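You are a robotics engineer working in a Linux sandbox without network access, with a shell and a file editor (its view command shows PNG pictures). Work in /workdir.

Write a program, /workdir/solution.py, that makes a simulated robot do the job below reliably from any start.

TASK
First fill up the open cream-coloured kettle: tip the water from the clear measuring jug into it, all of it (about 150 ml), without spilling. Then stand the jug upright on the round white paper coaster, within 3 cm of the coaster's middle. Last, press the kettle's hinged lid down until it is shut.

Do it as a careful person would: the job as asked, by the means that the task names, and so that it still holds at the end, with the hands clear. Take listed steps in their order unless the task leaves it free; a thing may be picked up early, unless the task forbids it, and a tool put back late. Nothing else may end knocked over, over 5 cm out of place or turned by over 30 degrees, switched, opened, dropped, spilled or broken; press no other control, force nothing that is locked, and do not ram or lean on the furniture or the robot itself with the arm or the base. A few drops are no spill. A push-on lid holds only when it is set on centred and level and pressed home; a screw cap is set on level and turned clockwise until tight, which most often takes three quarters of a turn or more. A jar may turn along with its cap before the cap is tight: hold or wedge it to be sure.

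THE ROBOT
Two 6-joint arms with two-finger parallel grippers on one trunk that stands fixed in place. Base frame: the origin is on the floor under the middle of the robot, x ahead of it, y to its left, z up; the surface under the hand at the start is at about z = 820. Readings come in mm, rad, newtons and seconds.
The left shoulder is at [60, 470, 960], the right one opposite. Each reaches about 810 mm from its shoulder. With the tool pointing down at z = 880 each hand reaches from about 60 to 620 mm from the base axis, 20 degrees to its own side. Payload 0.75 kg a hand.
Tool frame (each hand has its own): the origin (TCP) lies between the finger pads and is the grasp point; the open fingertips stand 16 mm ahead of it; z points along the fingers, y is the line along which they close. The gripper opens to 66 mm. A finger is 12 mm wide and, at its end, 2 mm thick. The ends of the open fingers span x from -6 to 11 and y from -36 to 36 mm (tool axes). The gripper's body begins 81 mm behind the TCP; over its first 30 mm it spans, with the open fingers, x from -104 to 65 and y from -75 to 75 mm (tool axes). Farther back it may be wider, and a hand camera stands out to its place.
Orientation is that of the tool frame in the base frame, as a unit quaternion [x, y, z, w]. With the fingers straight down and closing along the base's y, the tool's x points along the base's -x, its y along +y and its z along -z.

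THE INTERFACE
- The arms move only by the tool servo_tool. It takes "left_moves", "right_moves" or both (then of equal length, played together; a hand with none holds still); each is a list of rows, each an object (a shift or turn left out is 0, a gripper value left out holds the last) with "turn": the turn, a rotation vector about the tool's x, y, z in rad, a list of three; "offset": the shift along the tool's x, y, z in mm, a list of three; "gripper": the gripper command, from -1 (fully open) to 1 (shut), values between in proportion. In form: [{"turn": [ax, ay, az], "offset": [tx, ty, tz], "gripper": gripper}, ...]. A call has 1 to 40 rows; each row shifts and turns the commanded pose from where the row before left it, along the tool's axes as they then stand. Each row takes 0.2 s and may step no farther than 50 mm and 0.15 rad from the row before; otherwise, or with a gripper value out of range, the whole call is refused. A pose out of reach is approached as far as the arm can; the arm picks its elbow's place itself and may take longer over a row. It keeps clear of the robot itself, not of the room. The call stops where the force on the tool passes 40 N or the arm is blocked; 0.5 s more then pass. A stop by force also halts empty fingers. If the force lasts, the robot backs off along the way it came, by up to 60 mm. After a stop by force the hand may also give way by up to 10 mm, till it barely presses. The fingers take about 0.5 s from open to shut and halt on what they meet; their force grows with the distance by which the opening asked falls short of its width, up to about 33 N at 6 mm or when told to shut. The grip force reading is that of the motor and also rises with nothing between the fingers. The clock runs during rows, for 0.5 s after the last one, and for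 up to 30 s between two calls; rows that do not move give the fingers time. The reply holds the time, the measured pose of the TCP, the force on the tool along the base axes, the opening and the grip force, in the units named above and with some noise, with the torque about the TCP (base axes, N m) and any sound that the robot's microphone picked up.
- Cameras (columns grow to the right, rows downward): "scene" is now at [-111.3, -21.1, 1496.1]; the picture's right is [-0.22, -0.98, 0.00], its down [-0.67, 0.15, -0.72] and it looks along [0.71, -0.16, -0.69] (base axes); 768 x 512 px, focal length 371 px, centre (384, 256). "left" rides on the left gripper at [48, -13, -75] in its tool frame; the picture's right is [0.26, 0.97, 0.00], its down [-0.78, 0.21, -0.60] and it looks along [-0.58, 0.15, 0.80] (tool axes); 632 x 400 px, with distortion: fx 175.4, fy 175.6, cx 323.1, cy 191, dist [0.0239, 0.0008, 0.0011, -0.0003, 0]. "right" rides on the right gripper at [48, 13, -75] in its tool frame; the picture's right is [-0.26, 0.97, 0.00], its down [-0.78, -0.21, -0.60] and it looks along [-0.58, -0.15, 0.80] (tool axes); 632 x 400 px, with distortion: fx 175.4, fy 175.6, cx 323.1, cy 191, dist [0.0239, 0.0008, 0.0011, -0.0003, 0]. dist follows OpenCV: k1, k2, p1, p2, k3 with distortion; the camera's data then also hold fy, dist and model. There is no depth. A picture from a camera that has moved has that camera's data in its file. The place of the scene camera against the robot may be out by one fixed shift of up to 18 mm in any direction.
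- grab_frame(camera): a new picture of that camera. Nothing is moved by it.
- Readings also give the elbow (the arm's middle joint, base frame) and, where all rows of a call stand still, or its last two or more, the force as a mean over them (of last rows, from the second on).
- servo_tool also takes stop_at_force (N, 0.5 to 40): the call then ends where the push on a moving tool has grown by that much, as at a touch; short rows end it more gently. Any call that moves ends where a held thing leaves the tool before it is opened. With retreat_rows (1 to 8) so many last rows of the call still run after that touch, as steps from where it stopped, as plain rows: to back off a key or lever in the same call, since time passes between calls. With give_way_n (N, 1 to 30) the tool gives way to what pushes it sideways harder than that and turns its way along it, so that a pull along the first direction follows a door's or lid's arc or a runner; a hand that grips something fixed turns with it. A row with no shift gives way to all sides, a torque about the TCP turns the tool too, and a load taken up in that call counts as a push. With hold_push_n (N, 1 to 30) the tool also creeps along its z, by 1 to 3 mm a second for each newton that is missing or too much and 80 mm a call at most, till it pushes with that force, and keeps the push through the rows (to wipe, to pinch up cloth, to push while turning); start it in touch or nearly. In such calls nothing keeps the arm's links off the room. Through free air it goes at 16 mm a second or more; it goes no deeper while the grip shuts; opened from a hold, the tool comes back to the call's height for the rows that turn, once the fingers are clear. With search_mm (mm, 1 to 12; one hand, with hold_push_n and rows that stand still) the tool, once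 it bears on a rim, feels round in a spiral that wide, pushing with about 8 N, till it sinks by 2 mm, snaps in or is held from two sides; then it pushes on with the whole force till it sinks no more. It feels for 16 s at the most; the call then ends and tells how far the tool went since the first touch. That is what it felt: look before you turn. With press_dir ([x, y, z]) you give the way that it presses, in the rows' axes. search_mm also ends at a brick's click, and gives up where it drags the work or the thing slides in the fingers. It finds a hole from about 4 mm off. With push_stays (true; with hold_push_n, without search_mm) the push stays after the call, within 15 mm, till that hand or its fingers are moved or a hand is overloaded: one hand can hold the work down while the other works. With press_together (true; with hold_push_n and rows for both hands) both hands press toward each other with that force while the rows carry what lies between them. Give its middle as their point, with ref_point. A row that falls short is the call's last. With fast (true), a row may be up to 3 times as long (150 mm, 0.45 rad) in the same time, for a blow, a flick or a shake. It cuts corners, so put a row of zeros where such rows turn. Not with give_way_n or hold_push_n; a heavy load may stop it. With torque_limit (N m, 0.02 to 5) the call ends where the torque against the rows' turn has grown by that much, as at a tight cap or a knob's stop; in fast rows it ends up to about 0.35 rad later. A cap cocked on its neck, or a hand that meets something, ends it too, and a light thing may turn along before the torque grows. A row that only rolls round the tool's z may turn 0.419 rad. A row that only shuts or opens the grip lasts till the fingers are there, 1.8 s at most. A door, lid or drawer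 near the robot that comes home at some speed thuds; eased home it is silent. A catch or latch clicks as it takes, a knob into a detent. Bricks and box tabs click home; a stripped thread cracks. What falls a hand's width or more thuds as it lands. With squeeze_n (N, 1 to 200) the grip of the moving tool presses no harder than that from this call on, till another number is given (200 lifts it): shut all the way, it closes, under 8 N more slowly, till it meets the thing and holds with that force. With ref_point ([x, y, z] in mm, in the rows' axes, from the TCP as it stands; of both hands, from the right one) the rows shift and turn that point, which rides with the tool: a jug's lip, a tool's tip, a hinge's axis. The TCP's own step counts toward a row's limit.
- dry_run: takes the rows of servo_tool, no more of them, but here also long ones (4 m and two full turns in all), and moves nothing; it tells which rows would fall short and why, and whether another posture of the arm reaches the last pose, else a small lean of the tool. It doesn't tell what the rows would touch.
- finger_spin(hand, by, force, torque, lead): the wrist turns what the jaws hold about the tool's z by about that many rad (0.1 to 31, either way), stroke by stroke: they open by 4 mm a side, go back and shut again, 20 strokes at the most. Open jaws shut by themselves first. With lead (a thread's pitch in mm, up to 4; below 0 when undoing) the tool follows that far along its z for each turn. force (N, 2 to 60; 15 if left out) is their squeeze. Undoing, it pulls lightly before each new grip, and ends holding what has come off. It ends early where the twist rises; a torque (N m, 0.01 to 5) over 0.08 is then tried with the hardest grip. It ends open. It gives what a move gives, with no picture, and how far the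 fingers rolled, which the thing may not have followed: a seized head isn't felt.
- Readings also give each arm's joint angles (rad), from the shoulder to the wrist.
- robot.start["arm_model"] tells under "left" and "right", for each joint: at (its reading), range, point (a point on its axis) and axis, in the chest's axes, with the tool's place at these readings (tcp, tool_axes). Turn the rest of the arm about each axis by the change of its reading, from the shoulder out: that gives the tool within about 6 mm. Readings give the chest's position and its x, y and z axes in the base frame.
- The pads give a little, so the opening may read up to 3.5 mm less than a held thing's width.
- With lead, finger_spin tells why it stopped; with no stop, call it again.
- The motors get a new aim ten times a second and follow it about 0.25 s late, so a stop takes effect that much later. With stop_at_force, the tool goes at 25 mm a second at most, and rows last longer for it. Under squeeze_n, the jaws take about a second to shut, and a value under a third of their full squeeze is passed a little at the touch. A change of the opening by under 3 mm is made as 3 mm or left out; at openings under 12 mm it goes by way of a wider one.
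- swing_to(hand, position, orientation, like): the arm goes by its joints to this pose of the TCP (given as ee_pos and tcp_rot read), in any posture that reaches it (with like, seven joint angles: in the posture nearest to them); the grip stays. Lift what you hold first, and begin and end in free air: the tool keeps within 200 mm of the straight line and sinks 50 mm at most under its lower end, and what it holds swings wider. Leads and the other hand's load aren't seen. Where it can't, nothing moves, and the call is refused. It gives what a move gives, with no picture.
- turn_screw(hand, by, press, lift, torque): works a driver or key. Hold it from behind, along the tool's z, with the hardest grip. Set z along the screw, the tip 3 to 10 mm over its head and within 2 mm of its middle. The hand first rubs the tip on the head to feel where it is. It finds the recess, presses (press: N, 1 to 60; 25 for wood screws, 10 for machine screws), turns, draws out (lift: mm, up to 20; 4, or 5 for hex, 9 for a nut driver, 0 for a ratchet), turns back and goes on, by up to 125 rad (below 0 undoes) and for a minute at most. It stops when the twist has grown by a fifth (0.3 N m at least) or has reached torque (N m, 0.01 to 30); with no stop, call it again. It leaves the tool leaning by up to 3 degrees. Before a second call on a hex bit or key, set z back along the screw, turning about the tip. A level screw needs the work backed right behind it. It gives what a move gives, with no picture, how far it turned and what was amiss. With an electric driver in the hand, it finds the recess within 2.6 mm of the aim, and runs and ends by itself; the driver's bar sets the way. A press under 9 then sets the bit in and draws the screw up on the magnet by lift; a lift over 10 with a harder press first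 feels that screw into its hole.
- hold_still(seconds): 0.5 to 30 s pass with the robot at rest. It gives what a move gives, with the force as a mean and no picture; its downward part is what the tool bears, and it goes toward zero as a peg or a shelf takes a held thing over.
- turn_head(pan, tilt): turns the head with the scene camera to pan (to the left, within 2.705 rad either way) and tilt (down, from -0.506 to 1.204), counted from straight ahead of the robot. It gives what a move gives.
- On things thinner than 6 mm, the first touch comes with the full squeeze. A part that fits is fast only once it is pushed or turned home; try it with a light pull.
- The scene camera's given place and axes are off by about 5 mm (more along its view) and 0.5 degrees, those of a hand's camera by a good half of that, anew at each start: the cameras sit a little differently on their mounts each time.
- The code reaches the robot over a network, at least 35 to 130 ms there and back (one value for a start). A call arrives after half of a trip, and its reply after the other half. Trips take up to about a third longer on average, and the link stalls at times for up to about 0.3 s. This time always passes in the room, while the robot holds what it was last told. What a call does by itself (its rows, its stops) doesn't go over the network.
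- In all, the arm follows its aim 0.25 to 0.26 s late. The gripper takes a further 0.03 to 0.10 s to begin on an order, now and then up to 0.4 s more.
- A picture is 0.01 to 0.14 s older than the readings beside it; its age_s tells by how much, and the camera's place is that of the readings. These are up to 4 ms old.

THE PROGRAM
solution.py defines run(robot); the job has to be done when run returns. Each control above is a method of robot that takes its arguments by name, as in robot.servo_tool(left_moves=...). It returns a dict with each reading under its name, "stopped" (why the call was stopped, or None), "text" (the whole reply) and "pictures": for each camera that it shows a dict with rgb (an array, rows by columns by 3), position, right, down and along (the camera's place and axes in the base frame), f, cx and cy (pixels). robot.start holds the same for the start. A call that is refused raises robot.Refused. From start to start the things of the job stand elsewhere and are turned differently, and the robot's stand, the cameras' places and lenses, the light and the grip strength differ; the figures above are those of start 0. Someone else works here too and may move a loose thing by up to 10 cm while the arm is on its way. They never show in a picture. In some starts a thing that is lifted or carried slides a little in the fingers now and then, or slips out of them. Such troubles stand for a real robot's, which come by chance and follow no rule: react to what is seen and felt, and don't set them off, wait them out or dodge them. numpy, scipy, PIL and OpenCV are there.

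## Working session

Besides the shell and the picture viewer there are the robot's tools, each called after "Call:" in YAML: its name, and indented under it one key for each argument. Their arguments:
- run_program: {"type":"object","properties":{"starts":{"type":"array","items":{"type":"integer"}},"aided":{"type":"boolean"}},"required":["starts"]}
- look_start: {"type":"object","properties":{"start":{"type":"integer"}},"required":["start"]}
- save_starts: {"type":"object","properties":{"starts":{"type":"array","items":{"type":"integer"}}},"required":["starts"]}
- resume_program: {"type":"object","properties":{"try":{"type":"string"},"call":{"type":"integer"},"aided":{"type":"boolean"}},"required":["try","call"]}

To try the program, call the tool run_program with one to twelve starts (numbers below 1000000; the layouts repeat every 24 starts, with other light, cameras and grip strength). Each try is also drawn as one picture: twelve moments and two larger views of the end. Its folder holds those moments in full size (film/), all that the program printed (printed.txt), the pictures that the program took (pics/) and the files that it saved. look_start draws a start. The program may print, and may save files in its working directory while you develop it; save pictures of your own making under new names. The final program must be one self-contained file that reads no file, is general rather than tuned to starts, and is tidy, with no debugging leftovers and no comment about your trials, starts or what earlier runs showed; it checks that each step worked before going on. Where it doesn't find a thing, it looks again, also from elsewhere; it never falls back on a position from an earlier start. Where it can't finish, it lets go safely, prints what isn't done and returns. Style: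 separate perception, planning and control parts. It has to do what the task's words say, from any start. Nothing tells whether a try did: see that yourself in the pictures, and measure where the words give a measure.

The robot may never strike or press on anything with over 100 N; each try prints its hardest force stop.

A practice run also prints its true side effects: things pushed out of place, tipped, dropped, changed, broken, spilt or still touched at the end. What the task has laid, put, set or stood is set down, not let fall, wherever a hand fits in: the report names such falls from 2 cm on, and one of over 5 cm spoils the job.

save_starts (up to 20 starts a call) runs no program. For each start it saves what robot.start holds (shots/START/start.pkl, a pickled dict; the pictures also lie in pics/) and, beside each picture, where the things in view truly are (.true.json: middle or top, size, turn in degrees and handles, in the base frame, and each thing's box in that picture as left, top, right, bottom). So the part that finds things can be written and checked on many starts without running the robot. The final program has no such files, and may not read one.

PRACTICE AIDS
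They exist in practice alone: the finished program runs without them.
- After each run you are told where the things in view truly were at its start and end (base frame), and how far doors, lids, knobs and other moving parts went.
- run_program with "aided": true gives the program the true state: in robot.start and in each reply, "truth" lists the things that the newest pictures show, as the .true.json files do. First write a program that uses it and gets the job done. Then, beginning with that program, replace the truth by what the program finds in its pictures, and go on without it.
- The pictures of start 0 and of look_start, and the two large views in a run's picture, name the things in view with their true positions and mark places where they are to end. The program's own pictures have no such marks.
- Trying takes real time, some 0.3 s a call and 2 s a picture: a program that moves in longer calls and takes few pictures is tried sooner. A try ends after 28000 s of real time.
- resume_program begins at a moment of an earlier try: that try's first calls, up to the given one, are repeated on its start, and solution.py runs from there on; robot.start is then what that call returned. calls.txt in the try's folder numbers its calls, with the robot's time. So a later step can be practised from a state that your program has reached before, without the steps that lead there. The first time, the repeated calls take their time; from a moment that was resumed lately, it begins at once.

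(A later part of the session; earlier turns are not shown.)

```bash
cd /workdir; cat src/d_plan.py
```

```text
# ======================================================================================
# Planning: the arm
# ======================================================================================

HANDS = ("left", "right")
SHOULDER = {"left": np.array([60.0, 470.0, 960.0]), "right": np.array([60.0, -470.0, 960.0])}
UPPER_ARM, FOREARM, HAND, ELBOW_CRANK = 305.8, 300.0, 200.0, 0.196
JOINT_LOW = np.array([-3.05, -1.81, 0.03, -3.05, -1.83, -3.05])
JOINT_HIGH = np.array([3.05, 1.22, 3.10, 3.05, 2.19, 3.05])
WRIST_TO_TOOL = shift([HAND, 0, 0]) @ turn(1, np.pi / 2)

# Balls (x, y, z, radius) that cover the hand, in the tool frame, and points that cover the jug.
FINGER_BALLS = np.array([(0, side * y, z, r) for side in (-1, 1)
                         for y, z, r in ((19, 10, 7), (24, -15, 12), (30, -45, 20))], float)
BODY_BALLS = np.array([(x, y, -93, 17) for x in (-17, 17) for y in (-60, -30, 0, 30, 60)]
                      + [(-80, 0, -108, 30), (-48, 0, -115, 20), (50, 13, -85, 17), (50, -13, -85, 17),
                         (0, 0, -130, 38), (0, 0, -165, 38), (0, 0, -200, 42)], float)
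JUG_POINTS = np.concatenate([wall_points(JUG, np.arange(n) * 2 * np.pi / n, np.full(n, z))
                             for z, n in ((0, 10), (45, 10), (90, 10), (120, 12), (JUG.height, 20))])


def other(hand):
    return HANDS[hand == "left"]


def tool_pose(hand, q):
    """Forward kinematics; q is waist, shoulder, elbow, forearm roll, wrist pitch and tool roll."""
    waist, shoulder, elbow, roll, pitch, spin = np.moveaxis(q, -1, 0)
    return (shift(SHOULDER[hand]) @ turn(2, waist) @ turn(1, shoulder + ELBOW_CRANK - np.pi / 2)
            @ shift([UPPER_ARM, 0, 0]) @ turn(1, elbow - ELBOW_CRANK) @ shift([FOREARM, 0, 0])
            @ turn(0, roll) @ turn(1, pitch) @ turn(0, spin) @ WRIST_TO_TOOL)


def posture(hand, tool):
    """Inverse kinematics, elbow up: the joint angles, the elbow's place and the shoulder-to-wrist span."""
    wrist = tool @ inverse(WRIST_TO_TOOL)
    v = place(wrist) - SHOULDER[hand]
    span = norm(v)
    bend = np.arccos(np.clip((span ** 2 - UPPER_ARM ** 2 - FOREARM ** 2) / (2 * UPPER_ARM * FOREARM), -1, 1))
    waist = np.arctan2(v[..., 1], v[..., 0])
    slope = (np.arctan2(np.hypot(v[..., 0], v[..., 1]), v[..., 2])
             - np.arctan2(FOREARM * np.sin(bend), UPPER_ARM + FOREARM * np.cos(bend)))
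    m = turn(1, np.pi / 2 - slope - bend) @ turn(2, -waist) @ wrist
    q = np.stack([waist, slope - ELBOW_CRANK, bend + ELBOW_CRANK, np.arctan2(m[..., 1, 0], -m[..., 2, 0]),
                  np.arccos(np.clip(m[..., 0, 0], -1, 1)), np.arctan2(m[..., 0, 1], m[..., 0, 2])], -1)
    elbow = SHOULDER[hand] + UPPER_ARM * (np.sin(slope)[..., None] * toward(waist) + np.cos(slope)[..., None] * UP)
    return q, elbow, span


def about_shoulder(hand, tools, angles):
    """Tool poses after the shoulder has been lowered by these angles."""
    axes = toward(posture(hand, tools)[0][..., 0] + np.pi / 2) * np.asarray(angles)[..., None]
    return shift(SHOULDER[hand]) @ twist(np.concatenate([0 * axes, axes], -1)) @ shift(-SHOULDER[hand]) @ tools


def joint_room(hand, tool, loaded=False):
    """Room is a margin on a common scale: 1 and more is easy, below 0 is impossible."""
    q, _, span = posture(hand, tool)
    to_limit = np.minimum(q - JOINT_LOW, JOINT_HIGH - q).min(-1)
    return np.minimum.reduce([(597 - span) / (45 if loaded else 22), (to_limit - 0.05) / 0.2, (q[..., 4] - 0.2) / 0.25])


def gap_room(gap):
    return (gap - 3) / 22


def arm_balls(hand, tool):
    """Middles and radii of balls that cover the fingers, the hand and the forearm, in that order."""
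    balls = np.concatenate([FINGER_BALLS, BODY_BALLS])
    wrist = place(tool) - HAND * tool[..., :3, 2]
    share = np.array([0.15, 0.3, 0.45, 0.6, 0.8, 1.0])[:, None]
    forearm = wrist[..., None, :] + share * (posture(hand, tool)[1] - wrist)[..., None, :]
    return np.concatenate([apply(tool, balls[:, :3]), forearm], -2), np.r_[balls[:, 3], np.full(len(share), 42.0)]


def from_balls(points, middles, radii):
    gap = np.inf
    for middle, radius in zip(middles, radii):
        gap = np.minimum(gap, norm(points - middle) - radius)
    return gap


class Space:
    """What one arm has to keep clear of: kettle, mugs, counter, trunk, and any poses of the jug and of the other arm."""

    def __init__(self, hand, world, jugs=(), other_tools=()):
        self.hand, self.world, self.jugs = hand, world, jugs
        self.kettle, self.opening, self.mugs = world.kettle, world.opening, world.mugs
        self.other_arms = [arm_balls(other(hand), tool) for tool in other_tools]

    def from_things(self, points):
        local = apply(inverse(self.kettle), points)
        gaps = [from_kettle_body(local), from_lid(local, self.opening)]
        gaps += [from_jug(apply(inverse(jug), points)) for jug in self.jugs]
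        gaps += [from_wall(points - mug, MUG) for mug in self.mugs]
        gaps += [from_balls(points, middles[1::3], radii[1::3] + 45) for middles, radii in self.other_arms]
        return np.minimum.reduce(gaps)

    def room(self, tool, held=None, gripping=None, care=1.0):
        """Room at tool poses; held is the tool's pose in the jug it carries, gripping the jug it is taking.

        With more care, the same room takes wider gaps."""
        balls, radii = arm_balls(self.hand, tool)
        trunk = np.hypot(balls[..., 0] + 120, balls[..., 1]) - 90
        gap = np.minimum.reduce([self.from_things(balls), balls[..., 2] - COUNTER - 8, trunk]) - radii
        if gripping is not None:
            n = len(FINGER_BALLS)
            to_jug = from_jug(apply(inverse(gripping), balls[..., n:, :])) - radii[n:] + 18
            gap[..., n:] = np.minimum(gap[..., n:], to_jug)
        gap = gap.min(-1)
        if held is not None:
            points = apply(tool @ inverse(held), JUG_POINTS)
            gap = np.minimum(gap, np.minimum(self.from_things(points), points[..., 2] - COUNTER).min(-1))
        return np.minimum(joint_room(self.hand, tool), gap_room(gap / care))

    def search_path(self, start, end, spread, to_tool, held=None, bounds=None):
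        """Bend the straight way from start to end until it has room. Returns the tool's path and its least room."""
        rng = np.random.default_rng(0)
        middle = np.array([start + (end - start) / 3, start + (end - start) * 2 / 3])
        spread = np.array([spread, spread], float)
        best = middle
        for _ in range(6):
            controls = middle + spread * rng.normal(size=(70, 2, len(start))) * rng.uniform(0.2, 1.2, (70, 1, 1))
            controls[0] = best
            if bounds is not None:
                controls = np.clip(controls, *bounds)
            paths = to_tool(bezier(start, controls, end))
            room = self.room(paths, held, care=1.6)
            strides = np.abs(np.diff(posture(self.hand, paths)[0], axis=1))
            smooth = (0.9 - strides.max(-1)) / 0.3
            room[:, 1:] = np.minimum(room[:, 1:], smooth)
            length = norm(np.diff(place(paths), axis=1)).sum(1) + 60 * strides.sum((1, 2))
            wanted = np.minimum(1.4, np.minimum(room[0, 0], room[0, -1]) + 4 * np.sin(np.linspace(0, np.pi, room.shape[1])))
            short = np.maximum(wanted - room, 0)
            order = np.argsort((short ** 2).sum(1) + 5 * short.max(1) + length / 400)
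            best, middle = controls[order[0]], controls[order[:7]].mean(0)
            spread = 0.5 * spread + 0.6 * controls[order[:7]].std(0)
            if short[order[0]].max() < 0.15:
                break
        path = paths[order[0]]
        return path, min(self.room(path[2:-1], held).min(), smooth[order[0]].min())

    def free_path(self, start, end):
        """A way for the empty hand, planned in the joints."""
        a, b = posture(self.hand, start)[0], posture(self.hand, end)[0]
        return self.search_path(a, b, [0.3, 0.5, 0.4, 0.3, 0.4, 0.2], lambda q: tool_pose(self.hand, q))

    def carry_path(self, held, start, end):
        """A way for the held jug between two of its poses that never tips it farther than it is at one of them."""
        pivot = shift(place(held))
        a, b = (np.r_[place(jug @ pivot), jug_angles(jug)] for jug in (start, end))
        bounds = (np.array([-np.inf, -np.inf, min(a[2], b[2]), -np.inf, -0.1, -0.35]),
                  np.array([np.inf, np.inf, np.inf, np.inf, max(a[4], b[4], 0.1), 0.35]))

        def to_tool(v):
            return shift(v[..., :3]) @ turn(2, v[..., 3]) @ turn(1, v[..., 4]) @ turn(0, v[..., 5]) @ inverse(pivot) @ held

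        swing = wrap(b[3] - a[3])
        found = []
        for swing in [swing] + [swing - 2 * np.pi * np.sign(swing)] * int(abs(swing) > 2.3):
            b[3] = a[3] + swing
            found.append(self.search_path(a, b, [110, 110, 130, 0.4, 0.3, 0.12], to_tool, held, bounds))
        return max(found, key=lambda path_and_room: path_and_room[1])


def jug_angles(jug):
    """Heading, tip toward the spout and sideways roll; good for any tip."""
    side = jug[:3, 1]
    yaw, roll = np.arctan2(-side[0], side[1]), np.arcsin(side[2])
    rest = turn(2, -yaw) @ jug @ turn(0, -roll)
    tip = np.arctan2(rest[0, 2], rest[0, 0])
    return yaw, tip, np.arctan2(*(turn(1, -tip) @ turn(2, -yaw) @ jug)[[2, 1], 1])


def bezier(start, controls, end, count=20):
    t = np.linspace(0, 1, count)[:, None]
    return ((1 - t) ** 3 * start + 3 * t * (1 - t) ** 2 * controls[:, None, 0]
            + 3 * t ** 2 * (1 - t) * controls[:, None, 1] + t ** 3 * end)


# ======================================================================================
# Planning: grips, pour and hand-overs
# ======================================================================================

Grip = namedtuple("Grip", "pose on_handle cost")       # pose: the tool in the jug's frame
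Pour = namedtuple("Pour", "azimuth lip margin")        # lip: its place in the kettle's frame
Move = namedtuple("Move", "hand grip target")          # take the jug and stand it at target

APPROACH, LIFT = 65.0, 40.0
POUR_START, POUR_END = 45 * DEG, 103 * DEG
STREAM_SPEED, STREAM_RADIUS = 300.0, 8.0
HAND_OVER_COST, EXTRA_MOVE_COST, FAILURE_COST, HOPELESS = 0.15, 0.4, 0.15, -3.0

HANDLE_GRIPS = [Grip(shift([HANDLE_X, 0, 101 - dip / 6]) @ pointing(side * np.pi / 2, dip * DEG, roll)
                     @ shift([0, 0, 8]), True, cost)
                for side in (-1, 1) for roll in (0, np.pi) for dip, cost in ((2, 0.1), (12, 0), (25, 0.05), (40, 0.25))]
RIM_GRIPS = [Grip(turn(2, at * DEG) @ shift([JUG.top - 2, 0, JUG.height - 14]) @ turn(1, 4 * DEG)
                  @ pointing(-np.pi / 2, (90 + slant) * DEG, roll), False, 0.5 + abs(slant) / 200)
             for at in (-130, -95, -60, 60, 95, 130) for slant in (-30, 0, 30) for roll in (0, np.pi)]


def grip_poses(grips):
    return np.array([grip.pose for grip in grips])


def take_room(space, jugs, grips):
    """Room for taking (or leaving) standing jugs with each of the grips: jugs x grips."""
    jugs = jugs[..., None, None, :, :]
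    tools = jugs @ grip_poses(grips)[:, None] @ shift(vec(0, 0, [0, -APPROACH / 2, -APPROACH]))
    lifted = shift(LIFT * UP) @ tools[..., 0, :, :]
    return np.minimum(space.room(tools, gripping=jugs).min(-1), joint_room(space.hand, lifted, loaded=True))


def plan_stand_off(space, jug, grip):
    """A tool pose short of the grip, from which the hand's camera shows the whole jug."""
    back, up = np.array(list(itertools.product((125, 105, 85, APPROACH), (0, 30, 60)))).T
    tools = shift(up[:, None] * UP) @ jug @ grip.pose @ shift(vec(0, 0, -back))
    return tools[(np.minimum(space.room(tools), 1.2) + back / 150 - up / 300).argmax()]


def pour_poses(kettle, azimuth, lip, tips):
    """The jug's poses at these tips; its lip starts higher, so that its belly clears the kettle's rim."""
    rise = np.interp(tips, [45 * DEG, 62 * DEG, 80 * DEG], [30, 12, 0])
    rise = np.maximum(rise - np.maximum(lip[..., None, 2] - KETTLE.height - 40, 0), 0)
    lips = apply(kettle, lip[..., None, :] + rise[..., None] * UP)
    return shift(lips) @ turn(2, azimuth) @ turn(1, tips) @ shift(-JUG_LIP)


POUR_TIPS = np.array([POUR_START, 60 * DEG, 75 * DEG, 90 * DEG, POUR_END])


def pour_options(kettle):
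    """For each direction, the place for the lip that leaves most margin to the lid and to the mouth's edge."""
    lips = np.array(list(itertools.product(np.arange(0, 41, 5.0), np.arange(-20, 21, 5.0),
                                           KETTLE.height + np.array([30, 42, 55, 70]))))
    fall = lips[:, 2] - KETTLE.height
    options = []
    for relative in np.arange(80, 281, 10) * DEG:
        points = apply(pour_poses(np.eye(4), relative, lips, POUR_TIPS), JUG_POINTS)
        gap = np.minimum(from_kettle_body(points), from_lid(points)).min((-1, -2))
        landing = lips + STREAM_SPEED * np.sqrt(2 * (fall + 10) / 9810)[:, None] * toward(relative)
        inside = KETTLE_MOUTH - STREAM_RADIUS - np.maximum(norm(lips[:, :2]), norm(landing[:, :2]))
        margin = np.minimum(gap, inside) - 0.03 * fall
        best = margin.argmax()
        options.append(Pour(heading(kettle) + relative, lips[best], margin[best]))
    return options


def pour_worth(space, options, grips):
    """How good it is to pour with each grip in each of the ways: grips x options."""
    jugs = np.array([pour_poses(space.kettle, o.azimuth, o.lip, POUR_TIPS) for o in options])
    tools = jugs[None] @ grip_poses(grips)[:, None, None]
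    strides = np.abs(np.diff(posture(space.hand, tools)[0], axis=2)).max((-1, -2))
    room = np.minimum(space.room(tools).min(-1), (1.2 - strides) / 0.4)
    return joined(room, np.array([(o.margin - 8) / 20 for o in options]))


def way_to_pour(space, grip, jug, pour):
    start = pour_poses(space.kettle, pour.azimuth, pour.lip, POUR_TIPS)[0]
    return space.carry_path(grip.pose, jug, start)


def first_that_holds(ranked, true_worth, tries=8):
    """Check (hoped worth, choice) pairs, best first, until no unchecked one can beat the best checked."""
    best = (HOPELESS, None)
    for hoped, choice in sorted(ranked, key=lambda pair: -pair[0])[:tries]:
        if hoped < best[0] + 0.08:
            break
        best = max(best, (hoped + joined(true_worth(choice) + 0.2) - 1, choice), key=lambda pair: pair[0])
    return best


def joined(*rooms):
    """The worth of steps that all have to work: each tight one takes some off, an impossible one spoils it."""
    return 1 - sum(np.maximum(1 - r, 0) ** 2 + 10 * (r < 0) for r in rooms)


def costs(space, grips):
    """What each grip costs; more for each time that it has failed with this hand."""
    failed = [move.grip for move in space.world.failed_moves if move.hand == space.hand]
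    return np.array([grip.cost + FAILURE_COST * sum(grip is failed_grip for failed_grip in failed) for grip in grips])


def standing_poses(world):
    """The jug on each free spot in every heading, where it is well clear of the kettle."""
    yaws = np.arange(24) * 15 * DEG
    poses = standing(world.spots[:, None, 0], world.spots[:, None, 1], yaws[None, :], COUNTER).reshape(-1, 4, 4)
    points = np.concatenate([JUG_POINTS[::2], [(HANDLE_X, 0, 40), (HANDLE_X, 0, 130)]])
    return poses[from_kettle_body(apply(inverse(world.kettle) @ poses, points)).min(-1) > 25]


def move_effort(jug, targets):
    return norm(place(targets) - place(jug)) / 1500 + np.abs(wrap(heading(targets) - heading(jug))) / 25


def carry_room(space, grip, start, end):
    lift = shift(LIFT * UP)
    return space.carry_path(grip.pose, lift @ start, lift @ end)[1]


def best_move(spaces, jug, targets, worth_there):
    """The best Move of the standing jug to one of the targets; worth_there(hand, grips) is targets x grips."""
    grips, ranked = HANDLE_GRIPS + RIM_GRIPS, []
    for hand, space in spaces.items():
        here = take_room(space, jug, grips)
        usable = [grip for grip, room in zip(grips, here) if room > 0]
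        if usable:
            worth = (worth_there(hand, usable) + joined(here[here > 0]) - 1 - costs(space, usable)
                     - move_effort(jug, targets)[:, None])
            ranked += [(worth[t, g], Move(hand, usable[g], targets[t]))
                       for g in range(len(usable)) for t in np.argsort(-worth[:, g])[:2]]
    return first_that_holds(ranked, lambda move: carry_room(spaces[move.hand], move.grip, jug, move.target), 14)


def best_stopover(spaces, jug, targets, worth):
    """The best Move to one of these poses on the counter, from which the job goes on with the given worth."""
    keep = np.argsort(move_effort(jug, targets) - worth)[:50]
    targets, worth = targets[keep], worth[keep] - EXTRA_MOVE_COST
    return best_move(spaces, jug, targets, lambda hand, grips:
                     worth[:, None] + joined(take_room(spaces[hand], targets, grips)) - 1)


def plan_pour(world):
    """A Move without target, to pour with; or one that brings the jug to where it can be poured from; or None."""
    jug, spaces = world.jug, {hand: Space(hand, world) for hand in HANDS}
    options = pour_options(world.kettle)
    pouring, ranked = {}, []
    for hand, cost in zip(HANDS, (0, HAND_OVER_COST)):
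        pouring[hand] = pour_worth(spaces[hand], options, HANDLE_GRIPS) - costs(spaces[hand], HANDLE_GRIPS)[:, None] - cost
        worth = pouring[hand] + joined(take_room(spaces[hand], jug, HANDLE_GRIPS))[:, None] - 1
        ranked += [(worth[g, o], (hand, HANDLE_GRIPS[g], options[o]))
                   for g in range(len(HANDLE_GRIPS)) for o in np.argsort(-worth[g])[:2]]
    direct, choice = first_that_holds(ranked, lambda c: way_to_pour(spaces[c[0]], c[1], shift(LIFT * UP) @ jug, c[2])[1])
    if direct < 1 - EXTRA_MOVE_COST - HAND_OVER_COST - 0.15:
        targets = standing_poses(world)
        worth = np.full(len(targets), -np.inf)
        for hand in HANDS:
            by_grip = pouring[hand].max(1)
            good = np.argsort(-by_grip)[:6]
            there = joined(take_room(spaces[hand], targets, [HANDLE_GRIPS[i] for i in good])) - 1
            worth = np.maximum(worth, (there + by_grip[good]).max(1))
        staged, move = best_stopover(spaces, jug, targets, worth)
        if staged > direct:
            return move
    return choice and Move(choice[0], choice[1], None)


def choose_pour(space, grip, jug):
    """The best way to pour from the jug in the hand, or None."""
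    options = pour_options(space.kettle)
    worth = pour_worth(space, options, [grip])[0]
    return first_that_holds(list(zip(worth, options)), lambda pour: way_to_pour(space, grip, jug, pour)[1])[1]


def on_coaster(world):
    return world.coaster @ turn(2, np.arange(36) * 10 * DEG)


def coaster_worth(space, grips):
    """For each heading on the coaster and each grip; the hand had better stay on the robot's side of it."""
    targets = on_coaster(space.world)
    ahead = place(targets[:, None] @ grip_poses(grips) @ shift([0, 0, -100]))[..., 0] - place(space.world.coaster)[0]
    return joined(take_room(space, targets, grips)) - np.maximum(ahead + 90, 0) / 150


def plan_onto_coaster(space, grip, jug):
    """The pose on the coaster for the jug in this hand, or None if the hand does not get there with ease."""
    targets = on_coaster(space.world)
    worth = coaster_worth(space, [grip])[:, 0] - move_effort(jug, targets) / 3
    worth, target = first_that_holds(list(zip(worth, targets)), lambda target: carry_room(space, grip, jug, target))
    return target if worth > 0 else None


def plan_hand_over(space, grip, jug):
    """A pose on the counter for the jug in this hand, if possible one from which the other hand can go on; or None."""
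    world = space.world
    helper = Space(other(space.hand), world)
    targets = standing_poses(world)
    worth = joined(take_room(space, targets, [grip])[:, 0]) - norm(place(targets) - world.spots[0]) / 1500
    keep = np.argsort(-worth)[:120]
    targets, worth = targets[keep], worth[keep] - move_effort(jug, targets[keep]) / 3
    grips = HANDLE_GRIPS + RIM_GRIPS[::3]
    onward = 1 if world.coaster is None else coaster_worth(helper, grips).max(0)
    worth += np.maximum((joined(take_room(helper, targets, grips)) + onward - costs(helper, grips)).max(1) - 2, -1.5)
    return first_that_holds(list(zip(worth, targets)), lambda target: carry_room(space, grip, jug, target), 20)[1]


def plan_to_coaster(world):
    """A Move that stands the jug on the coaster, or else one that brings it within the other hand's reach; or None."""
    if world.coaster is None:
        return None
    spaces = {hand: Space(hand, world) for hand in HANDS}
    move = best_move(spaces, world.jug, on_coaster(world), lambda hand, grips: coaster_worth(spaces[hand], grips))[1]
    if move is None:
        targets = standing_poses(world)
        worth = np.max([(joined(take_room(space, targets, HANDLE_GRIPS)) - 1
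                         + coaster_worth(space, HANDLE_GRIPS).max(0)).max(1) for space in spaces.values()], 0)
        move = best_stopover(spaces, world.jug, targets, worth)[1]
    return move


# ======================================================================================
# Planning: the lid and places to look from
# ======================================================================================

FINGERTIP = 16.0
PUSH_RADIUS, PUSH_SIDE, LID_TOP, LID_HOVER = 80.0, 30.0, 8.0, 45.0
PUSH_ANGLES = np.array([108, 95, 82, 70, 55, 40, 25, 12, 0]) * DEG


def lid_push_poses(kettle, orientation, side, openings):
    """Tool poses with the shut fingers' tips on the lid, beside its knob, at these openings of the lid."""
    tips = place(kettle @ lid_frame(openings) @ shift([PUSH_RADIUS, side * PUSH_SIDE, LID_TOP]))
    return shift(tips) @ orientation @ shift([0, 0, -FINGERTIP])


def plan_lid(world, tools):
    """A hand and its tool's poses for pushing the lid shut, or None."""
    kettle = world.kettle
    angles = itertools.product(np.arange(-180, 180, 15), (45, 55, 65, 78), (0, 90, 180, -90))
    azimuth, dip, roll = np.array(list(angles)).T * DEG
    orientations = pointing(azimuth, dip, roll)
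    count, ranked = len(FINGER_BALLS), []
    for hand, side in itertools.product(HANDS, (-1, 1)):
        poses = lid_push_poses(kettle, orientations[:, None], side, PUSH_ANGLES)
        balls, radii = arm_balls(hand, poses)
        local = apply(inverse(kettle), balls)
        gap = from_kettle_body(local[..., count:, :]) - radii[count:]
        for i, angle in enumerate(PUSH_ANGLES):
            gap[:, i] = np.minimum(gap[:, i], from_lid(local[:, i, count:], min(angle, LID_OPEN)) - radii[count:])
        shaft = apply(inverse(kettle) @ poses[:, 0], vec(0, 0, [10, -15, -40]))
        shaft_gap = (from_lid(shaft) - [6, 10, 18]).min(-1)
        room = np.minimum(joint_room(hand, poses), gap_room(gap.min(-1))).min(-1)
        worth = joined(room - 0.3, gap_room(shaft_gap) + 0.2) - np.cos(dip) / 2 - np.abs(roll) / 30
        ranked += [(worth[i], (hand, poses[i])) for i in np.argsort(-worth)[:4]]

    def way_room(choice):
        hand, poses = choice
        return Space(hand, world, [world.jug], [tools[other(hand)]]).free_path(tools[hand], shift(LID_HOVER * UP) @ poses[0])[1]

    return first_that_holds(ranked, way_room)[1]


HAND_CAMERA = np.array([48.0, 0.0, -75.0])
KETTLE_POINTS = np.concatenate([wall_points(KETTLE, ROUND[:-1:6], np.full(10, z)) for z in (10, 100, KETTLE.height)])


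def plan_vantage(space, tool, field, points, liking):
    """A pose for the empty hand whose camera shows the points, or None; liking(tools, sights) adds to their worth."""
    middle = (points.min(0) + points.max(0)) / 2
    azimuth, dip, distance = np.array(list(itertools.product(np.arange(24) * 15 * DEG, (0.2, 0.5, 0.8, 1.1), (270, 350)))).T
    roll, nod = np.array(list(itertools.product(np.arange(-3, 5) * 45 * DEG, (0.14, 0.35, 0.55)))).T
    sights = pointing(azimuth, dip)[:, :3, 2]
    eyes = middle - distance[:, None] * sights
    tools = shift(eyes)[:, None] @ pointing(azimuth[:, None], dip[:, None], roll) @ turn(1, nod) @ shift(-HAND_CAMERA)
    rays = points[:, None] + np.arange(30, 210, 18.0)[:, None] * unit(eyes[:, None] - points)[:, :, None]
    gap = from_lid(apply(inverse(space.kettle), rays), space.opening)
    for middles, radii in space.other_arms:
        gap = np.minimum(gap, from_balls(rays, middles, radii))
    shown = (field(tools, points) & (gap.min(-1) > 8)[:, None]).mean(-1)
    balls, radii = arm_balls(space.hand, tools)
    over_clutter = gap_room((balls[..., 2] - radii).min(-1) - COUNTER - 75)
    worth = (joined(space.room(tools) - 0.5, over_clutter) + 3 * (shown - 1) + liking(tools, sights[:, None])
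             - (distance[:, None] - 270) / 800).ravel()
    ranked = [(worth[i] - worth.max(), tools.reshape(-1, 4, 4)[i]) for i in np.argsort(-worth)[:12]]
    return first_that_holds(ranked, lambda goal: space.free_path(tool, goal)[1], 12)[1]


def plan_pour_vantage(space, tool, field, jug, scene_eye):
    """A vantage on kettle and jug across the scene camera's line of sight, and out of its way."""
    def liking(tools, sights):
        in_the_way = from_segment(arm_balls(space.hand, tools)[0], scene_eye, mouth).min(-1)
        return norm(np.cross(sights, unit(mouth - scene_eye))) - np.maximum(1 - in_the_way / 160, 0)

    mouth = place(space.kettle) + KETTLE.height * UP
    points = np.concatenate([apply(space.kettle, KETTLE_POINTS), apply(jug, JUG_POINTS[::2])])
    return plan_vantage(space, tool, field, points, liking)


def plan_vantage_behind(space, tool, field, thing, scene_eye):
    """A vantage, from as high up as may be, on a thing and on the counter that it hides from the scene camera."""
    away = unit((place(thing) - scene_eye) * [1, 1, 0])
    points = np.concatenate([apply(thing, JUG_POINTS[::6]), place(thing) + 150 * away + square(50, 50)])
    return plan_vantage(space, tool, field, points, lambda _, sights: -sights[..., 2] + (sights @ away < 0.3))


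def plan_lid_vantage(space, tool, field, push):
    """A vantage on the kettle in much the posture of the push, so that the arm is off in much the same way."""
    def liking(tools, _):
        return -norm((posture(space.hand, tools)[0] - posture(space.hand, push)[0]) * [1, 1, 1, 0.7, 0.7, 0.4])

    return plan_vantage(space, tool, field, apply(space.kettle, KETTLE_POINTS), liking)
```

```bash
cd /workdir; cat src/e_ctrl.py
```

```text
# ======================================================================================
# Control
# ======================================================================================

# How far the shoulder hangs below its aim while it rises and while it sinks, in rad for each mm of reach.
RISING_LAG, SINKING_LAG = 7.5e-5, 1e-5
STRETCHED_RATE = 0.15       # rad a second, of shoulder and elbow
# How far the readings tend to be off: by each joint, by the like in like postures, and by the same shift in all.
JOINT_DOUBT = np.array([0.6, 0.3, 0.3, 2.0, 1.0, 3.0]) * DEG
LOCAL_DOUBT = np.repeat([5.0, 2 * DEG], 3)
COMMON_DOUBT = np.repeat([9.0, 0.0], 3)


class Trouble(Exception):
    """A step did not work."""


class Slipped(Trouble):
    """The jug has left the hand."""


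def resample(hand, path, speed, spin):
    """Poses 0.2 s apart along a path, starting and ending gently.

    A stretched arm goes slowly, or the friction of its joints would read as a blow."""
    steps = untwist(inverse(path[:-1]) @ path[1:])
    q, _, span = posture(hand, path)
    stretch = np.clip((np.maximum(span[:-1], span[1:]) - 480) / 70, 0, 1)
    seconds = np.maximum.reduce([norm(steps[:, :3]) / speed, norm(steps[:, 3:]) / spin,
                                 stretch * np.abs(np.diff(q[:, 1:3], axis=0)).max(1) / STRETCHED_RATE])
    effort = np.r_[0, np.cumsum(seconds + 1e-6)]
    count = int(np.ceil(effort[-1] / 0.2)) + 2
    pace = np.minimum(np.minimum(np.arange(1, count + 1), np.arange(count, 0, -1)), 3)
    at = np.interp(np.cumsum(pace) / pace.sum() * effort[-1], effort, np.arange(len(path)))
    index = np.minimum(at.astype(int), len(path) - 2)
    return path[index] @ twist(steps[index] * (at - index)[:, None])


def likely_error(hand, sightings, q):
    """The error of the tool's reading in the posture q, by Gaussian regression on (posture, error) pairs."""
    def effects(posture_now):
        tool = tool_pose(hand, posture_now)
        return np.transpose([gap_between(tool, bent) for bent in tool_pose(hand, posture_now + np.diag(JOINT_DOUBT))])

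    def covariance(a, b):
        return effects(a) @ effects(b).T + np.diag(LOCAL_DOUBT ** 2 * np.exp(-norm(a - b) / 1.2) + COMMON_DOUBT ** 2)

    postures, errors = zip(*sightings)
    among = np.block([[covariance(a, b) for b in postures] for a in postures])
    noise = np.diag(np.tile(0.3 * LOCAL_DOUBT, len(postures)) ** 2)
    return np.hstack([covariance(q, b) for b in postures]) @ np.linalg.solve(among + noise, np.concatenate(errors))


class Rig:
    """The robot's arms, head and cameras.

    A soft arm trails its aim (the lag), and its tool lies somewhat off its reading (the error, which pictures tell)."""

    def __init__(self, robot):
        self.robot, self.state = robot, robot.start
        self.aim = {hand: self.reading(hand) for hand in HANDS}
        self.home = dict(self.aim)
        self.error = {hand: np.zeros(6) for hand in HANDS}
        self.sightings = {hand: [] for hand in HANDS}
        self.clicks = 0

    def reading(self, hand):
        pose = shift(self.state[hand + "_ee_pos"])
        pose[:3, :3] = Rotation.from_quat(self.state[hand + "_tcp_rot"]).as_matrix()
        return pose

    def tool(self, hand):
        return nudged(self.reading(hand), self.error[hand])

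    def believe(self, hand, tool):
        self.error[hand], q = gap_between(self.reading(hand), tool), posture(hand, self.reading(hand))[0]
        self.sightings[hand] = [pair for pair in self.sightings[hand] if norm(pair[0] - q) > 0.4] + [(q, self.error[hand])]

    def lag(self, hand):
        return gap_between(self.reading(hand), self.aim[hand])

    def width(self, hand):
        return self.state[hand + "_grip_width"]

    def picture(self, camera):
        return self.robot.grab_frame(camera=camera)["pictures"][camera]

    def wait(self, seconds):
        self.state = self.robot.hold_still(seconds=seconds)

    def turn_head(self, pan, tilt):
        self.state = self.robot.turn_head(pan=pan, tilt=tilt)

    def play(self, hand, aims, opening=None, **options):
        """Send aims, one a row; raises Trouble where the arm is stopped."""
        for first in range(0, len(aims), 40):
            part = aims[first:first + 40]
            steps = untwist(inverse(np.concatenate([self.aim[hand][None], part[:-1]])) @ part)
            rows = [{"offset": step[:3].tolist(), "turn": step[3:].tolist()} for step in steps]
            if opening is not None:
                rows[0]["gripper"] = float(np.clip(1 - opening / 33, -1, 1))
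            try:
                self.state = self.robot.servo_tool(**{hand + "_moves": rows}, **options)
            except self.robot.Refused as why:
                raise Trouble(f"a move of the {hand} arm was refused: {why}")
            self.clicks += "click" in self.state["text"]
            fell_short = "out of reach" in self.state["text"]
            self.aim[hand] = self.reading(hand) if fell_short or self.state["stopped"] else part[-1]
            if self.state["stopped"]:
                raise (Slipped if "left the tool" in self.state["stopped"] else Trouble)(self.state["stopped"])
            if fell_short:
                return

    def follow(self, hand, path, speed, spin, fine=True, opening=None):
        """Lead the tool from where it is along the path.

        The aims allow for the shoulder's friction. A fine move keeps the lag and the error that the arm has now;
        on any other they fade to what is to be expected at the end."""
        path = np.concatenate([self.tool(hand)[None], np.reshape(path, (-1, 4, 4))])
        poses = np.concatenate([path[:1], resample(hand, path, speed, spin), path[-1:]])
        error = self.error[hand]
        if self.sightings[hand] and not fine:
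            self.error[hand] = likely_error(hand, self.sightings[hand], posture(hand, path[-1])[0])
        poses = nudged(poses, -np.linspace(error, self.error[hand], len(poses)))
        shoulder = posture(hand, poses)[0][:, 1]
        now = posture(hand, self.aim[hand])[0][1] - shoulder[0]
        leads = [now, now]
        for change, reach in zip(np.diff(shoulder), norm((place(poses[1:]) - SHOULDER[hand])[:, :2])):
            rising, sinking = -RISING_LAG * reach, -SINKING_LAG * reach
            if fine:
                rising, sinking = min(rising, now), max(sinking, min(now, 0.005))
            leads.append(leads[-1] if abs(change) < 3e-4 else rising if change < 0 else sinking)
        rest = gap_between(about_shoulder(hand, poses[0], now), self.aim[hand])
        share = np.linspace(1, fine, len(poses))[1:, None]
        self.play(hand, nudged(about_shoulder(hand, poses[1:], np.convolve(leads, np.ones(3) / 3, "valid")), share * rest), opening)

    def miss(self, hand, goal):
        """How far the tool is from the goal; a turn counts by what it does 100 mm away."""
        return norm(gap_between(self.tool(hand), goal) * [1, 1, 1, 100, 100, 100])

    def reach(self, hand, goal, within, tries=3):
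        """Move straight to a goal near by, correcting the aim until the tool is there."""
        for _ in range(tries):
            if self.miss(hand, goal) > within:
                self.follow(hand, goal, 60, 0.3)

    def step_down(self, hand, by):
        """Lower the aim, so that the tool sinks or presses harder. Returns how far it sank."""
        before = place(self.reading(hand))[2]
        self.play(hand, blend(self.aim[hand], shift(-by * UP) @ self.aim[hand], 2))
        return before - place(self.reading(hand))[2]

    def set_fingers(self, hand, opening):
        self.play(hand, np.array([self.aim[hand]] * 4), opening)
```

```bash
cd /workdir; cat src/f_job.py
```

```text
# ======================================================================================
# The job
# ======================================================================================

WIDE_OPEN = 66.0
POUR_STAGES = np.array([45, 57, 68, 78, 90, 103]) * DEG
EMPTY_TIP = 97 * DEG
ON_COASTER = (18.0, 21.0, 24.0, 27.0)       # how near the middle is near enough, the more often it has been corrected
# The fingers' gap widens toward the palm, so their opening tells how deep the handle lies in them.
SNUG_OPENING = (5.0, 8.7)
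ATTEMPTS = 8


def grip_opening(grip):
    return 30.0 if grip.on_handle else 46.0


class Job:
    def __init__(self, robot):
        self.rig, self.world = Rig(robot), World()
        self.holder = self.grip = None          # the hand that holds the jug, and how
        self.at_jug = None                      # the hand whose fingers are round the jug's handle or rim
        self.corrections, self.lid_when_open = 0, None
        self.fields = {hand: field_of(hand_view(robot.start["pictures"][hand], self.rig.tool(hand), WIDE_OPEN),
                                      self.rig.tool(hand)) for hand in HANDS}

    # ---- looking

    def held_jug(self):
        return None if self.holder is None else self.rig.tool(self.holder) @ inverse(self.grip.pose)

    def scene_view(self):
        view = View(self.rig.picture("scene"))
        for hand in HANDS:
            middles, radii = arm_balls(hand, self.rig.tool(hand))
            view.hide_balls(middles, radii + 10)
        return view

    def hand_view(self, hand):
        view = hand_view(self.rig.picture(hand), self.rig.reading(hand), self.rig.width(hand))
        view.pose = self.rig.tool(hand) @ inverse(self.rig.reading(hand)) @ view.pose
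        return view

    def glance(self):
        """Look with the scene camera. Returns the view, and whether something has been moved."""
        view = self.scene_view()
        changed = self.world.update(view, self.held_jug())
        if not self.world.all_in_view:
            raise Trouble("the jug or the kettle is out of sight")
        return view, changed

    def glance_at_kettle(self, planned_for):
        view, _ = self.glance()
        if moved(planned_for, self.world.kettle):
            raise Trouble("the kettle has been moved")
        return view

    def survey(self):
        """Find jug and kettle, turning the head where they do not show. Returns the view."""
        pan, tilt = self.rig.robot.start["head pan, tilt"]
        for aside in (None, 0.35, -0.35, 0.0):
            if aside is not None:
                self.rig.turn_head(pan + aside, tilt)
            view = self.scene_view()
            self.world.update(view, self.held_jug())
            if self.world.all_in_view:
                if self.holder is None:
                    self.world.chart_counter(view)
                return view
        raise Trouble("the upright jug or the kettle was not found")

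    def look_for_coaster(self, scene_eye):
        """Where the scene camera does not show the coaster, look behind the jug and the kettle with the hands' cameras."""
        world = self.world
        for hand, looks, thing in (("left", JUG_LOOKS, world.jug), ("right", kettle_looks(world.opening), world.kettle)):
            if world.coaster is None:
                vantage = plan_vantage_behind(self.space(hand), self.rig.tool(hand), self.fields[hand], thing, scene_eye)
                if vantage is not None:
                    self.travel(hand, vantage, WIDE_OPEN)
                    world.update_coaster(self.take_bearings(hand, looks, thing, FAR_DOUBT), world.jug)
                    self.go_home(hand)
        if world.coaster is None:
            raise Trouble("the coaster was not found")

    def correct_hand(self, hand, view, pose, seen):
        """Correct a hand and its view, in which a thing that stands at this pose was seen."""
        if seen.quality < LIKELY:
            raise Trouble(f"the {hand} hand's camera does not show what it should")
        correction = pose @ inverse(seen.pose)
        self.rig.believe(hand, correction @ self.rig.tool(hand))
        view.pose = correction @ view.pose

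    def take_bearings(self, hand, looks, pose, doubt, solids=(), view=None):
        """Correct the hand's pose by how its camera shows a thing whose pose is known. Returns the corrected view."""
        view = view or self.hand_view(hand)
        self.correct_hand(hand, view, pose, locate([view], looks, pose, place(self.rig.tool(hand)), doubt, solids))
        return view

    def check_lid_open(self, view):
        raised = lid_raised(view, self.world.kettle)
        self.lid_when_open = self.lid_when_open or raised
        if raised < min(SURE, 0.6 * self.lid_when_open):
            raise Trouble("the kettle's lid has fallen shut")

    def check_grip(self):
        """Make sure that the jug is still in the hand, and see how it lies there."""
        hand = self.holder
        tool = self.rig.tool(hand)
        seen = locate([self.hand_view(hand)], JUG_LOOKS, self.held_jug(), place(tool), (5.0, 0.05), self.world.kettle_solid())
        if self.rig.width(hand) < 0.5 and seen.quality < SURE:
            raise Slipped("the jug is not in the hand")
        if seen.quality > LIKELY:
            self.grip = self.grip._replace(pose=inverse(seen.pose) @ tool)

    def watch_held_jug(self, views, doubt):
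        """Correct the holding hand's pose by how other cameras show the jug. Returns whether they do."""
        jug = self.held_jug()
        seen = locate(views, JUG_LOOKS, jug, place(jug @ shift(JUG.height / 2 * UP)), doubt, self.world.kettle_solid())
        if seen.quality > LIKELY:
            self.rig.believe(self.holder, seen.pose @ self.grip.pose)
        return seen.quality > LIKELY

    def watch_pour(self, observer, kettle, observer_doubt=NUDGED_DOUBT, jug_doubt=NUDGED_DOUBT):
        """See where the jug is against the kettle: with the scene camera, and with the observing hand's if there is one."""
        rig, world = self.rig, self.world
        views = [self.glance_at_kettle(kettle)]
        if observer is not None:
            view = self.hand_view(observer)
            middles, radii = arm_balls(self.holder, rig.tool(self.holder))
            nearer = norm(middles - place(view.pose)) < norm(place(self.held_jug()) - place(view.pose)) + 30
            view.hide_balls(middles[nearer], radii[nearer] + 5)
            views.append(self.take_bearings(observer, kettle_looks(world.opening), world.kettle, observer_doubt, view=view))
        if not self.watch_held_jug(views, jug_doubt):
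            raise Trouble("the jug does not show over the kettle")

    # ---- moving the empty hand

    def space(self, hand):
        jug = self.world.jug if self.holder is None else self.held_jug()
        jugs = [] if jug is None or hand == self.holder else [jug]
        return Space(hand, self.world, jugs, [self.rig.tool(other(hand))])

    def travel(self, hand, goal, opening, least_room=0.0):
        if self.rig.miss(hand, goal) < 25:
            return
        path, room = self.space(hand).free_path(self.rig.tool(hand), goal)
        if room < least_room:
            raise Trouble(f"there is no free way for the {hand} hand")
        self.rig.follow(hand, path, 180, 0.6, False, opening)

    def go_home(self, hand):
        if norm(place(self.rig.tool(hand)) - place(self.rig.home[hand])) > 40:
            self.travel(hand, self.rig.home[hand], WIDE_OPEN, -np.inf)

    def withdraw(self):
        """Open the fingers that are at the jug, draw them back, and clear the view."""
        hand, rig = self.at_jug, self.rig
        if hand is not None:
            rig.set_fingers(hand, grip_opening(self.grip))
            rig.follow(hand, shift(8 * UP) @ rig.tool(hand) @ shift([0, 0, -APPROACH]), 60, 0.3)
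            self.at_jug = None
        for hand in HANDS:
            self.go_home(hand)

    def post_observer(self, hand, jugs, scene_eye):
        """Bring the free hand to where it sees the jug in these poses. Returns the hand, or None if there is no such place."""
        space = Space(hand, self.world, [self.held_jug(), *jugs[[0, -1]]],
                      [jug @ self.grip.pose for jug in (self.held_jug(), *jugs[[0, -1]])])
        vantage = plan_pour_vantage(space, self.rig.tool(hand), self.fields[hand], jugs[1], scene_eye)
        if vantage is None:
            return None
        self.travel(hand, vantage, WIDE_OPEN)
        return hand

    # ---- handling the jug

    def fetch_jug(self, plan):
        """Take the jug up as plan(world) has it, planning anew whenever a look changes what is known. Returns the Move."""
        for _ in range(5):
            move = plan(self.world)
            if move is None:
                raise Trouble("no way to handle the jug was found")
            try:
                if self.reach_for_jug(move.hand, move.grip):
                    self.take(move.hand, move.grip)
                    return move
            except Trouble:
                self.world.failed_moves.append(move)
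                raise
        raise Trouble("the things do not stay where they are")

    def reach_for_jug(self, hand, grip):
        """Bring a hand before the jug and see where it has got to. Returns whether all is as planned."""
        world = self.world
        self.go_home(other(hand))
        self.travel(hand, plan_stand_off(self.space(hand), world.jug, grip), grip_opening(grip))
        if self.glance()[1]:
            return False
        view = self.hand_view(hand)
        seen, yaw = sight_jug(view, world, place(self.rig.tool(hand)))
        world.jug = world.jug @ turn(2, yaw)
        self.correct_hand(hand, view, world.jug, seen)
        return yaw == 0

    def steer_in(self, hand, goal):
        """Lead the open fingers round the handle or rim, by the hand's camera."""
        rig, world = self.rig, self.world

        def off_after_move_to(pose, speed):
            rig.follow(hand, pose, speed, 0.3, opening=grip_opening(self.grip))
            self.take_bearings(hand, JUG_LOOKS, world.jug, NEAR_DOUBT, world.kettle_solid())
            return np.abs(place(inverse(goal) @ rig.tool(hand)))

        for back in (75, 52, 48, 45, 42):
            aside = off_after_move_to(goal @ shift([0, 0, -back]), 60)[:2]
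            if back < 60 and np.all(aside < [4.5, 3]):
                break
        if aside.max() > 8:
            raise Trouble("the fingers do not line up with the jug")
        for _ in range(3):
            if np.all(off_after_move_to(goal, 45) < [7, 5, 4]):
                break

    def take(self, hand, grip):
        """From before the jug: go in, grip, and lift."""
        rig, world = self.rig, self.world
        self.at_jug, self.grip = hand, grip
        self.steer_in(hand, world.jug @ grip.pose)
        rig.set_fingers(hand, 0)
        for _ in range(2):
            if grip.on_handle and not SNUG_OPENING[0] < rig.width(hand) < SNUG_OPENING[1]:
                better = rig.tool(hand) @ shift([0, 0, 5 if rig.width(hand) > SNUG_OPENING[0] else -5])
                rig.set_fingers(hand, grip_opening(grip))
                rig.follow(hand, better, 45, 0.3)
                rig.set_fingers(hand, 0)
        if not 1 < rig.width(hand) < 13:
            raise Trouble("the fingers have missed their hold on the jug")
        self.holder, self.grip = hand, grip._replace(pose=inverse(world.jug) @ rig.tool(hand))
        world.jug = None
        self.check_grip()
        rig.reach(hand, shift(LIFT * UP) @ rig.tool(hand), 10)
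        self.check_grip()

    def carry(self, path):
        self.rig.follow(self.holder, path, 130, 0.45, False)
        self.check_grip()

    def touch_down(self):
        """Lower the jug until the counter bears it."""
        hand, rig = self.holder, self.rig
        rig.follow(hand, shift(-(place(self.held_jug())[2] - COUNTER - 6) * UP) @ rig.tool(hand), 35, 0.3)
        for _ in range(9):
            if rig.step_down(hand, 6) < 3 and rig.lag(hand)[2] < -3:
                return
        raise Trouble("the jug does not come to rest")

    def put(self, target):
        """Stand the held jug at the target. Returns without doing so if something is moved meanwhile."""
        hand, rig = self.holder, self.rig
        above = shift((LIFT + 15) * UP) @ target
        if rig.miss(hand, above @ self.grip.pose) > 25:
            path, room = self.space(hand).carry_path(self.grip.pose, self.held_jug(), above)
            if room < -0.1:
                raise Trouble("there is no free way for the jug")
            self.carry(path)
        view = self.scene_view()
        if self.world.update(view, self.held_jug()):
            return
        self.watch_held_jug([view], CARRIED_DOUBT)
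        rig.reach(hand, shift(32 * UP) @ target @ self.grip.pose, 6, 2)
        self.watch_held_jug([self.scene_view()], NUDGED_DOUBT)
        rig.reach(hand, shift(24 * UP) @ target @ self.grip.pose, 10, 1)
        self.touch_down()
        jug = self.held_jug()
        self.holder, self.world.jug = None, standing(*place(jug)[:2], heading(jug), COUNTER)
        self.withdraw()

    def put_aside(self):
        target = plan_hand_over(self.space(self.holder), self.grip, self.held_jug())
        if target is None:
            raise Trouble("there is no place to stand the jug")
        self.put(target)

    def pour(self, pour):
        """Tip the jug in stages, keeping its lip over the kettle's mouth. Returns whether it was tipped far enough."""
        hand, rig, kettle = self.holder, self.rig, self.world.kettle

        def jug_at(tips):
            return pour_poses(self.world.kettle, pour.azimuth, pour.lip, np.asarray(tips))

        path, _ = way_to_pour(self.space(hand), self.grip, self.held_jug(), pour)
        last_stretch = norm(place(path) - place(path[-1])) < 60
        self.carry(path[:max(last_stretch.argmax(), 1)])
        scene_eye = place(self.glance_at_kettle(kettle).pose)
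        observer = self.post_observer(other(hand), jug_at(POUR_STAGES), scene_eye)
        self.watch_pour(observer, kettle, FAR_DOUBT, CARRIED_DOUBT)
        rig.follow(hand, np.concatenate([path[last_stretch][:-1], jug_at([POUR_START]) @ self.grip.pose]), 70, 0.3)
        try:
            for tip, next_tip in zip(POUR_STAGES, POUR_STAGES[1:]):
                self.check_grip()
                self.watch_pour(observer, kettle)
                rig.follow(hand, jug_at(np.linspace(tip, next_tip, 4)[1:]) @ self.grip.pose, 40, 0.1)
            rig.wait(2)
            self.watch_pour(observer, kettle)
            return jug_angles(self.held_jug())[1] > EMPTY_TIP
        finally:
            tips = np.linspace(jug_angles(self.held_jug())[1], POUR_START, 10)[1:]
            rig.follow(hand, jug_at(tips) @ self.grip.pose, 80, 0.4)
            self.go_home(other(hand))

    def press_lid(self, hand, poses):
        """Swing the lid down and press on it. Returns whether its catch clicked or it was pressed hard."""
        rig, clicks = self.rig, self.rig.clicks
        rig.follow(hand, poses[1:-1], 45, 0.3)
        self.world.opening = 0.0
        rig.follow(hand, shift(5 * UP) @ poses[-1], 35, 0.3)
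        try:
            for _ in range(12):
                if rig.clicks == clicks:
                    rig.step_down(hand, 5)
        except Trouble:
            return True
        return rig.clicks > clicks or rig.lag(hand)[2] < -30

    # ---- the steps; each returns whether it is done, and is repeated until it is

    def fill_kettle(self):
        view = self.survey()
        if self.holder is None:
            self.check_lid_open(view)
            move = self.fetch_jug(plan_pour)
            if move.target is not None:
                self.put(move.target)
                return False
            self.glance()
        pour = choose_pour(self.space(self.holder), self.grip, self.held_jug())
        if pour is None:
            self.put_aside()
            return False
        return self.pour(pour)

    def stand_jug_on_coaster(self):
        world, view = self.world, self.survey()
        if self.holder is not None:
            target = None if world.coaster is None else plan_onto_coaster(self.space(self.holder), self.grip, self.held_jug())
            if target is None:
                self.put_aside()
            else:
                self.put(target)
            return False
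        self.look_for_coaster(place(view.pose))
        off = norm(place(world.jug) - place(world.coaster))
        if off < ON_COASTER[min(self.corrections, len(ON_COASTER) - 1)]:
            return True
        self.corrections += off < COASTER_RADIUS
        self.put(self.fetch_jug(plan_to_coaster).target)
        return False

    def shut_lid(self):
        rig, world = self.rig, self.world
        world.opening = LID_OPEN
        raised_before = lid_raised(self.survey(), world.kettle)
        kettle, choice = world.kettle, plan_lid(world, {hand: rig.tool(hand) for hand in HANDS})
        if choice is None:
            raise Trouble("no hand reaches the lid")
        hand, poses = choice
        vantage = plan_lid_vantage(self.space(hand), rig.tool(hand), self.fields[hand], poses[0])
        if vantage is not None:
            self.travel(hand, vantage, WIDE_OPEN)
            self.glance_at_kettle(kettle)
            self.take_bearings(hand, kettle_looks(world.opening), kettle, FAR_DOUBT)
        self.travel(hand, shift(LID_HOVER * UP) @ poses[0], 0)
        self.glance_at_kettle(kettle)
        rig.reach(hand, poses[0], 8)
        pressed_home = self.press_lid(hand, poses)
        rig.follow(hand, shift(80 * UP) @ poses[-1], 60, 0.3, False)
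        self.go_home(hand)
        return pressed_home and lid_raised(self.survey(), world.kettle) < max(0.75 * raised_before, SURE)

    # ---- coping with trouble

    def attempt(self, step):
        """Try a step once. After trouble, get the hands clear, but for one that still holds the jug."""
        try:
            return step()
        except Trouble as why:
            print("Trouble:", why)
            if isinstance(why, Slipped):
                self.holder = None
            if step != self.clear_hands:
                self.attempt(self.clear_hands)
            return False

    def clear_hands(self):
        if self.holder is not None:
            self.go_home(other(self.holder))
        elif self.world.kettle is not None:
            self.withdraw()

    def give_up(self):
        """Stand the jug down if it is still held, and take the hands away."""
        for _ in range(ATTEMPTS):
            if self.holder is not None:
                self.attempt(self.put_aside)
        self.attempt(self.clear_hands)


def run(robot):
    job = Job(robot)
    steps = [("fill the kettle", job.fill_kettle), ("stand the jug on the coaster", job.stand_jug_on_coaster),
             ("shut the lid", job.shut_lid), ("see that the jug is still on the coaster", job.stand_jug_on_coaster)]
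    for index, (name, step) in enumerate(steps):
        if not any(job.attempt(step) for _ in range(ATTEMPTS)):
            job.give_up()
            print("Not done:", "; ".join(name for name, _ in steps[index:]))
            return
        print("Done:", name)
```

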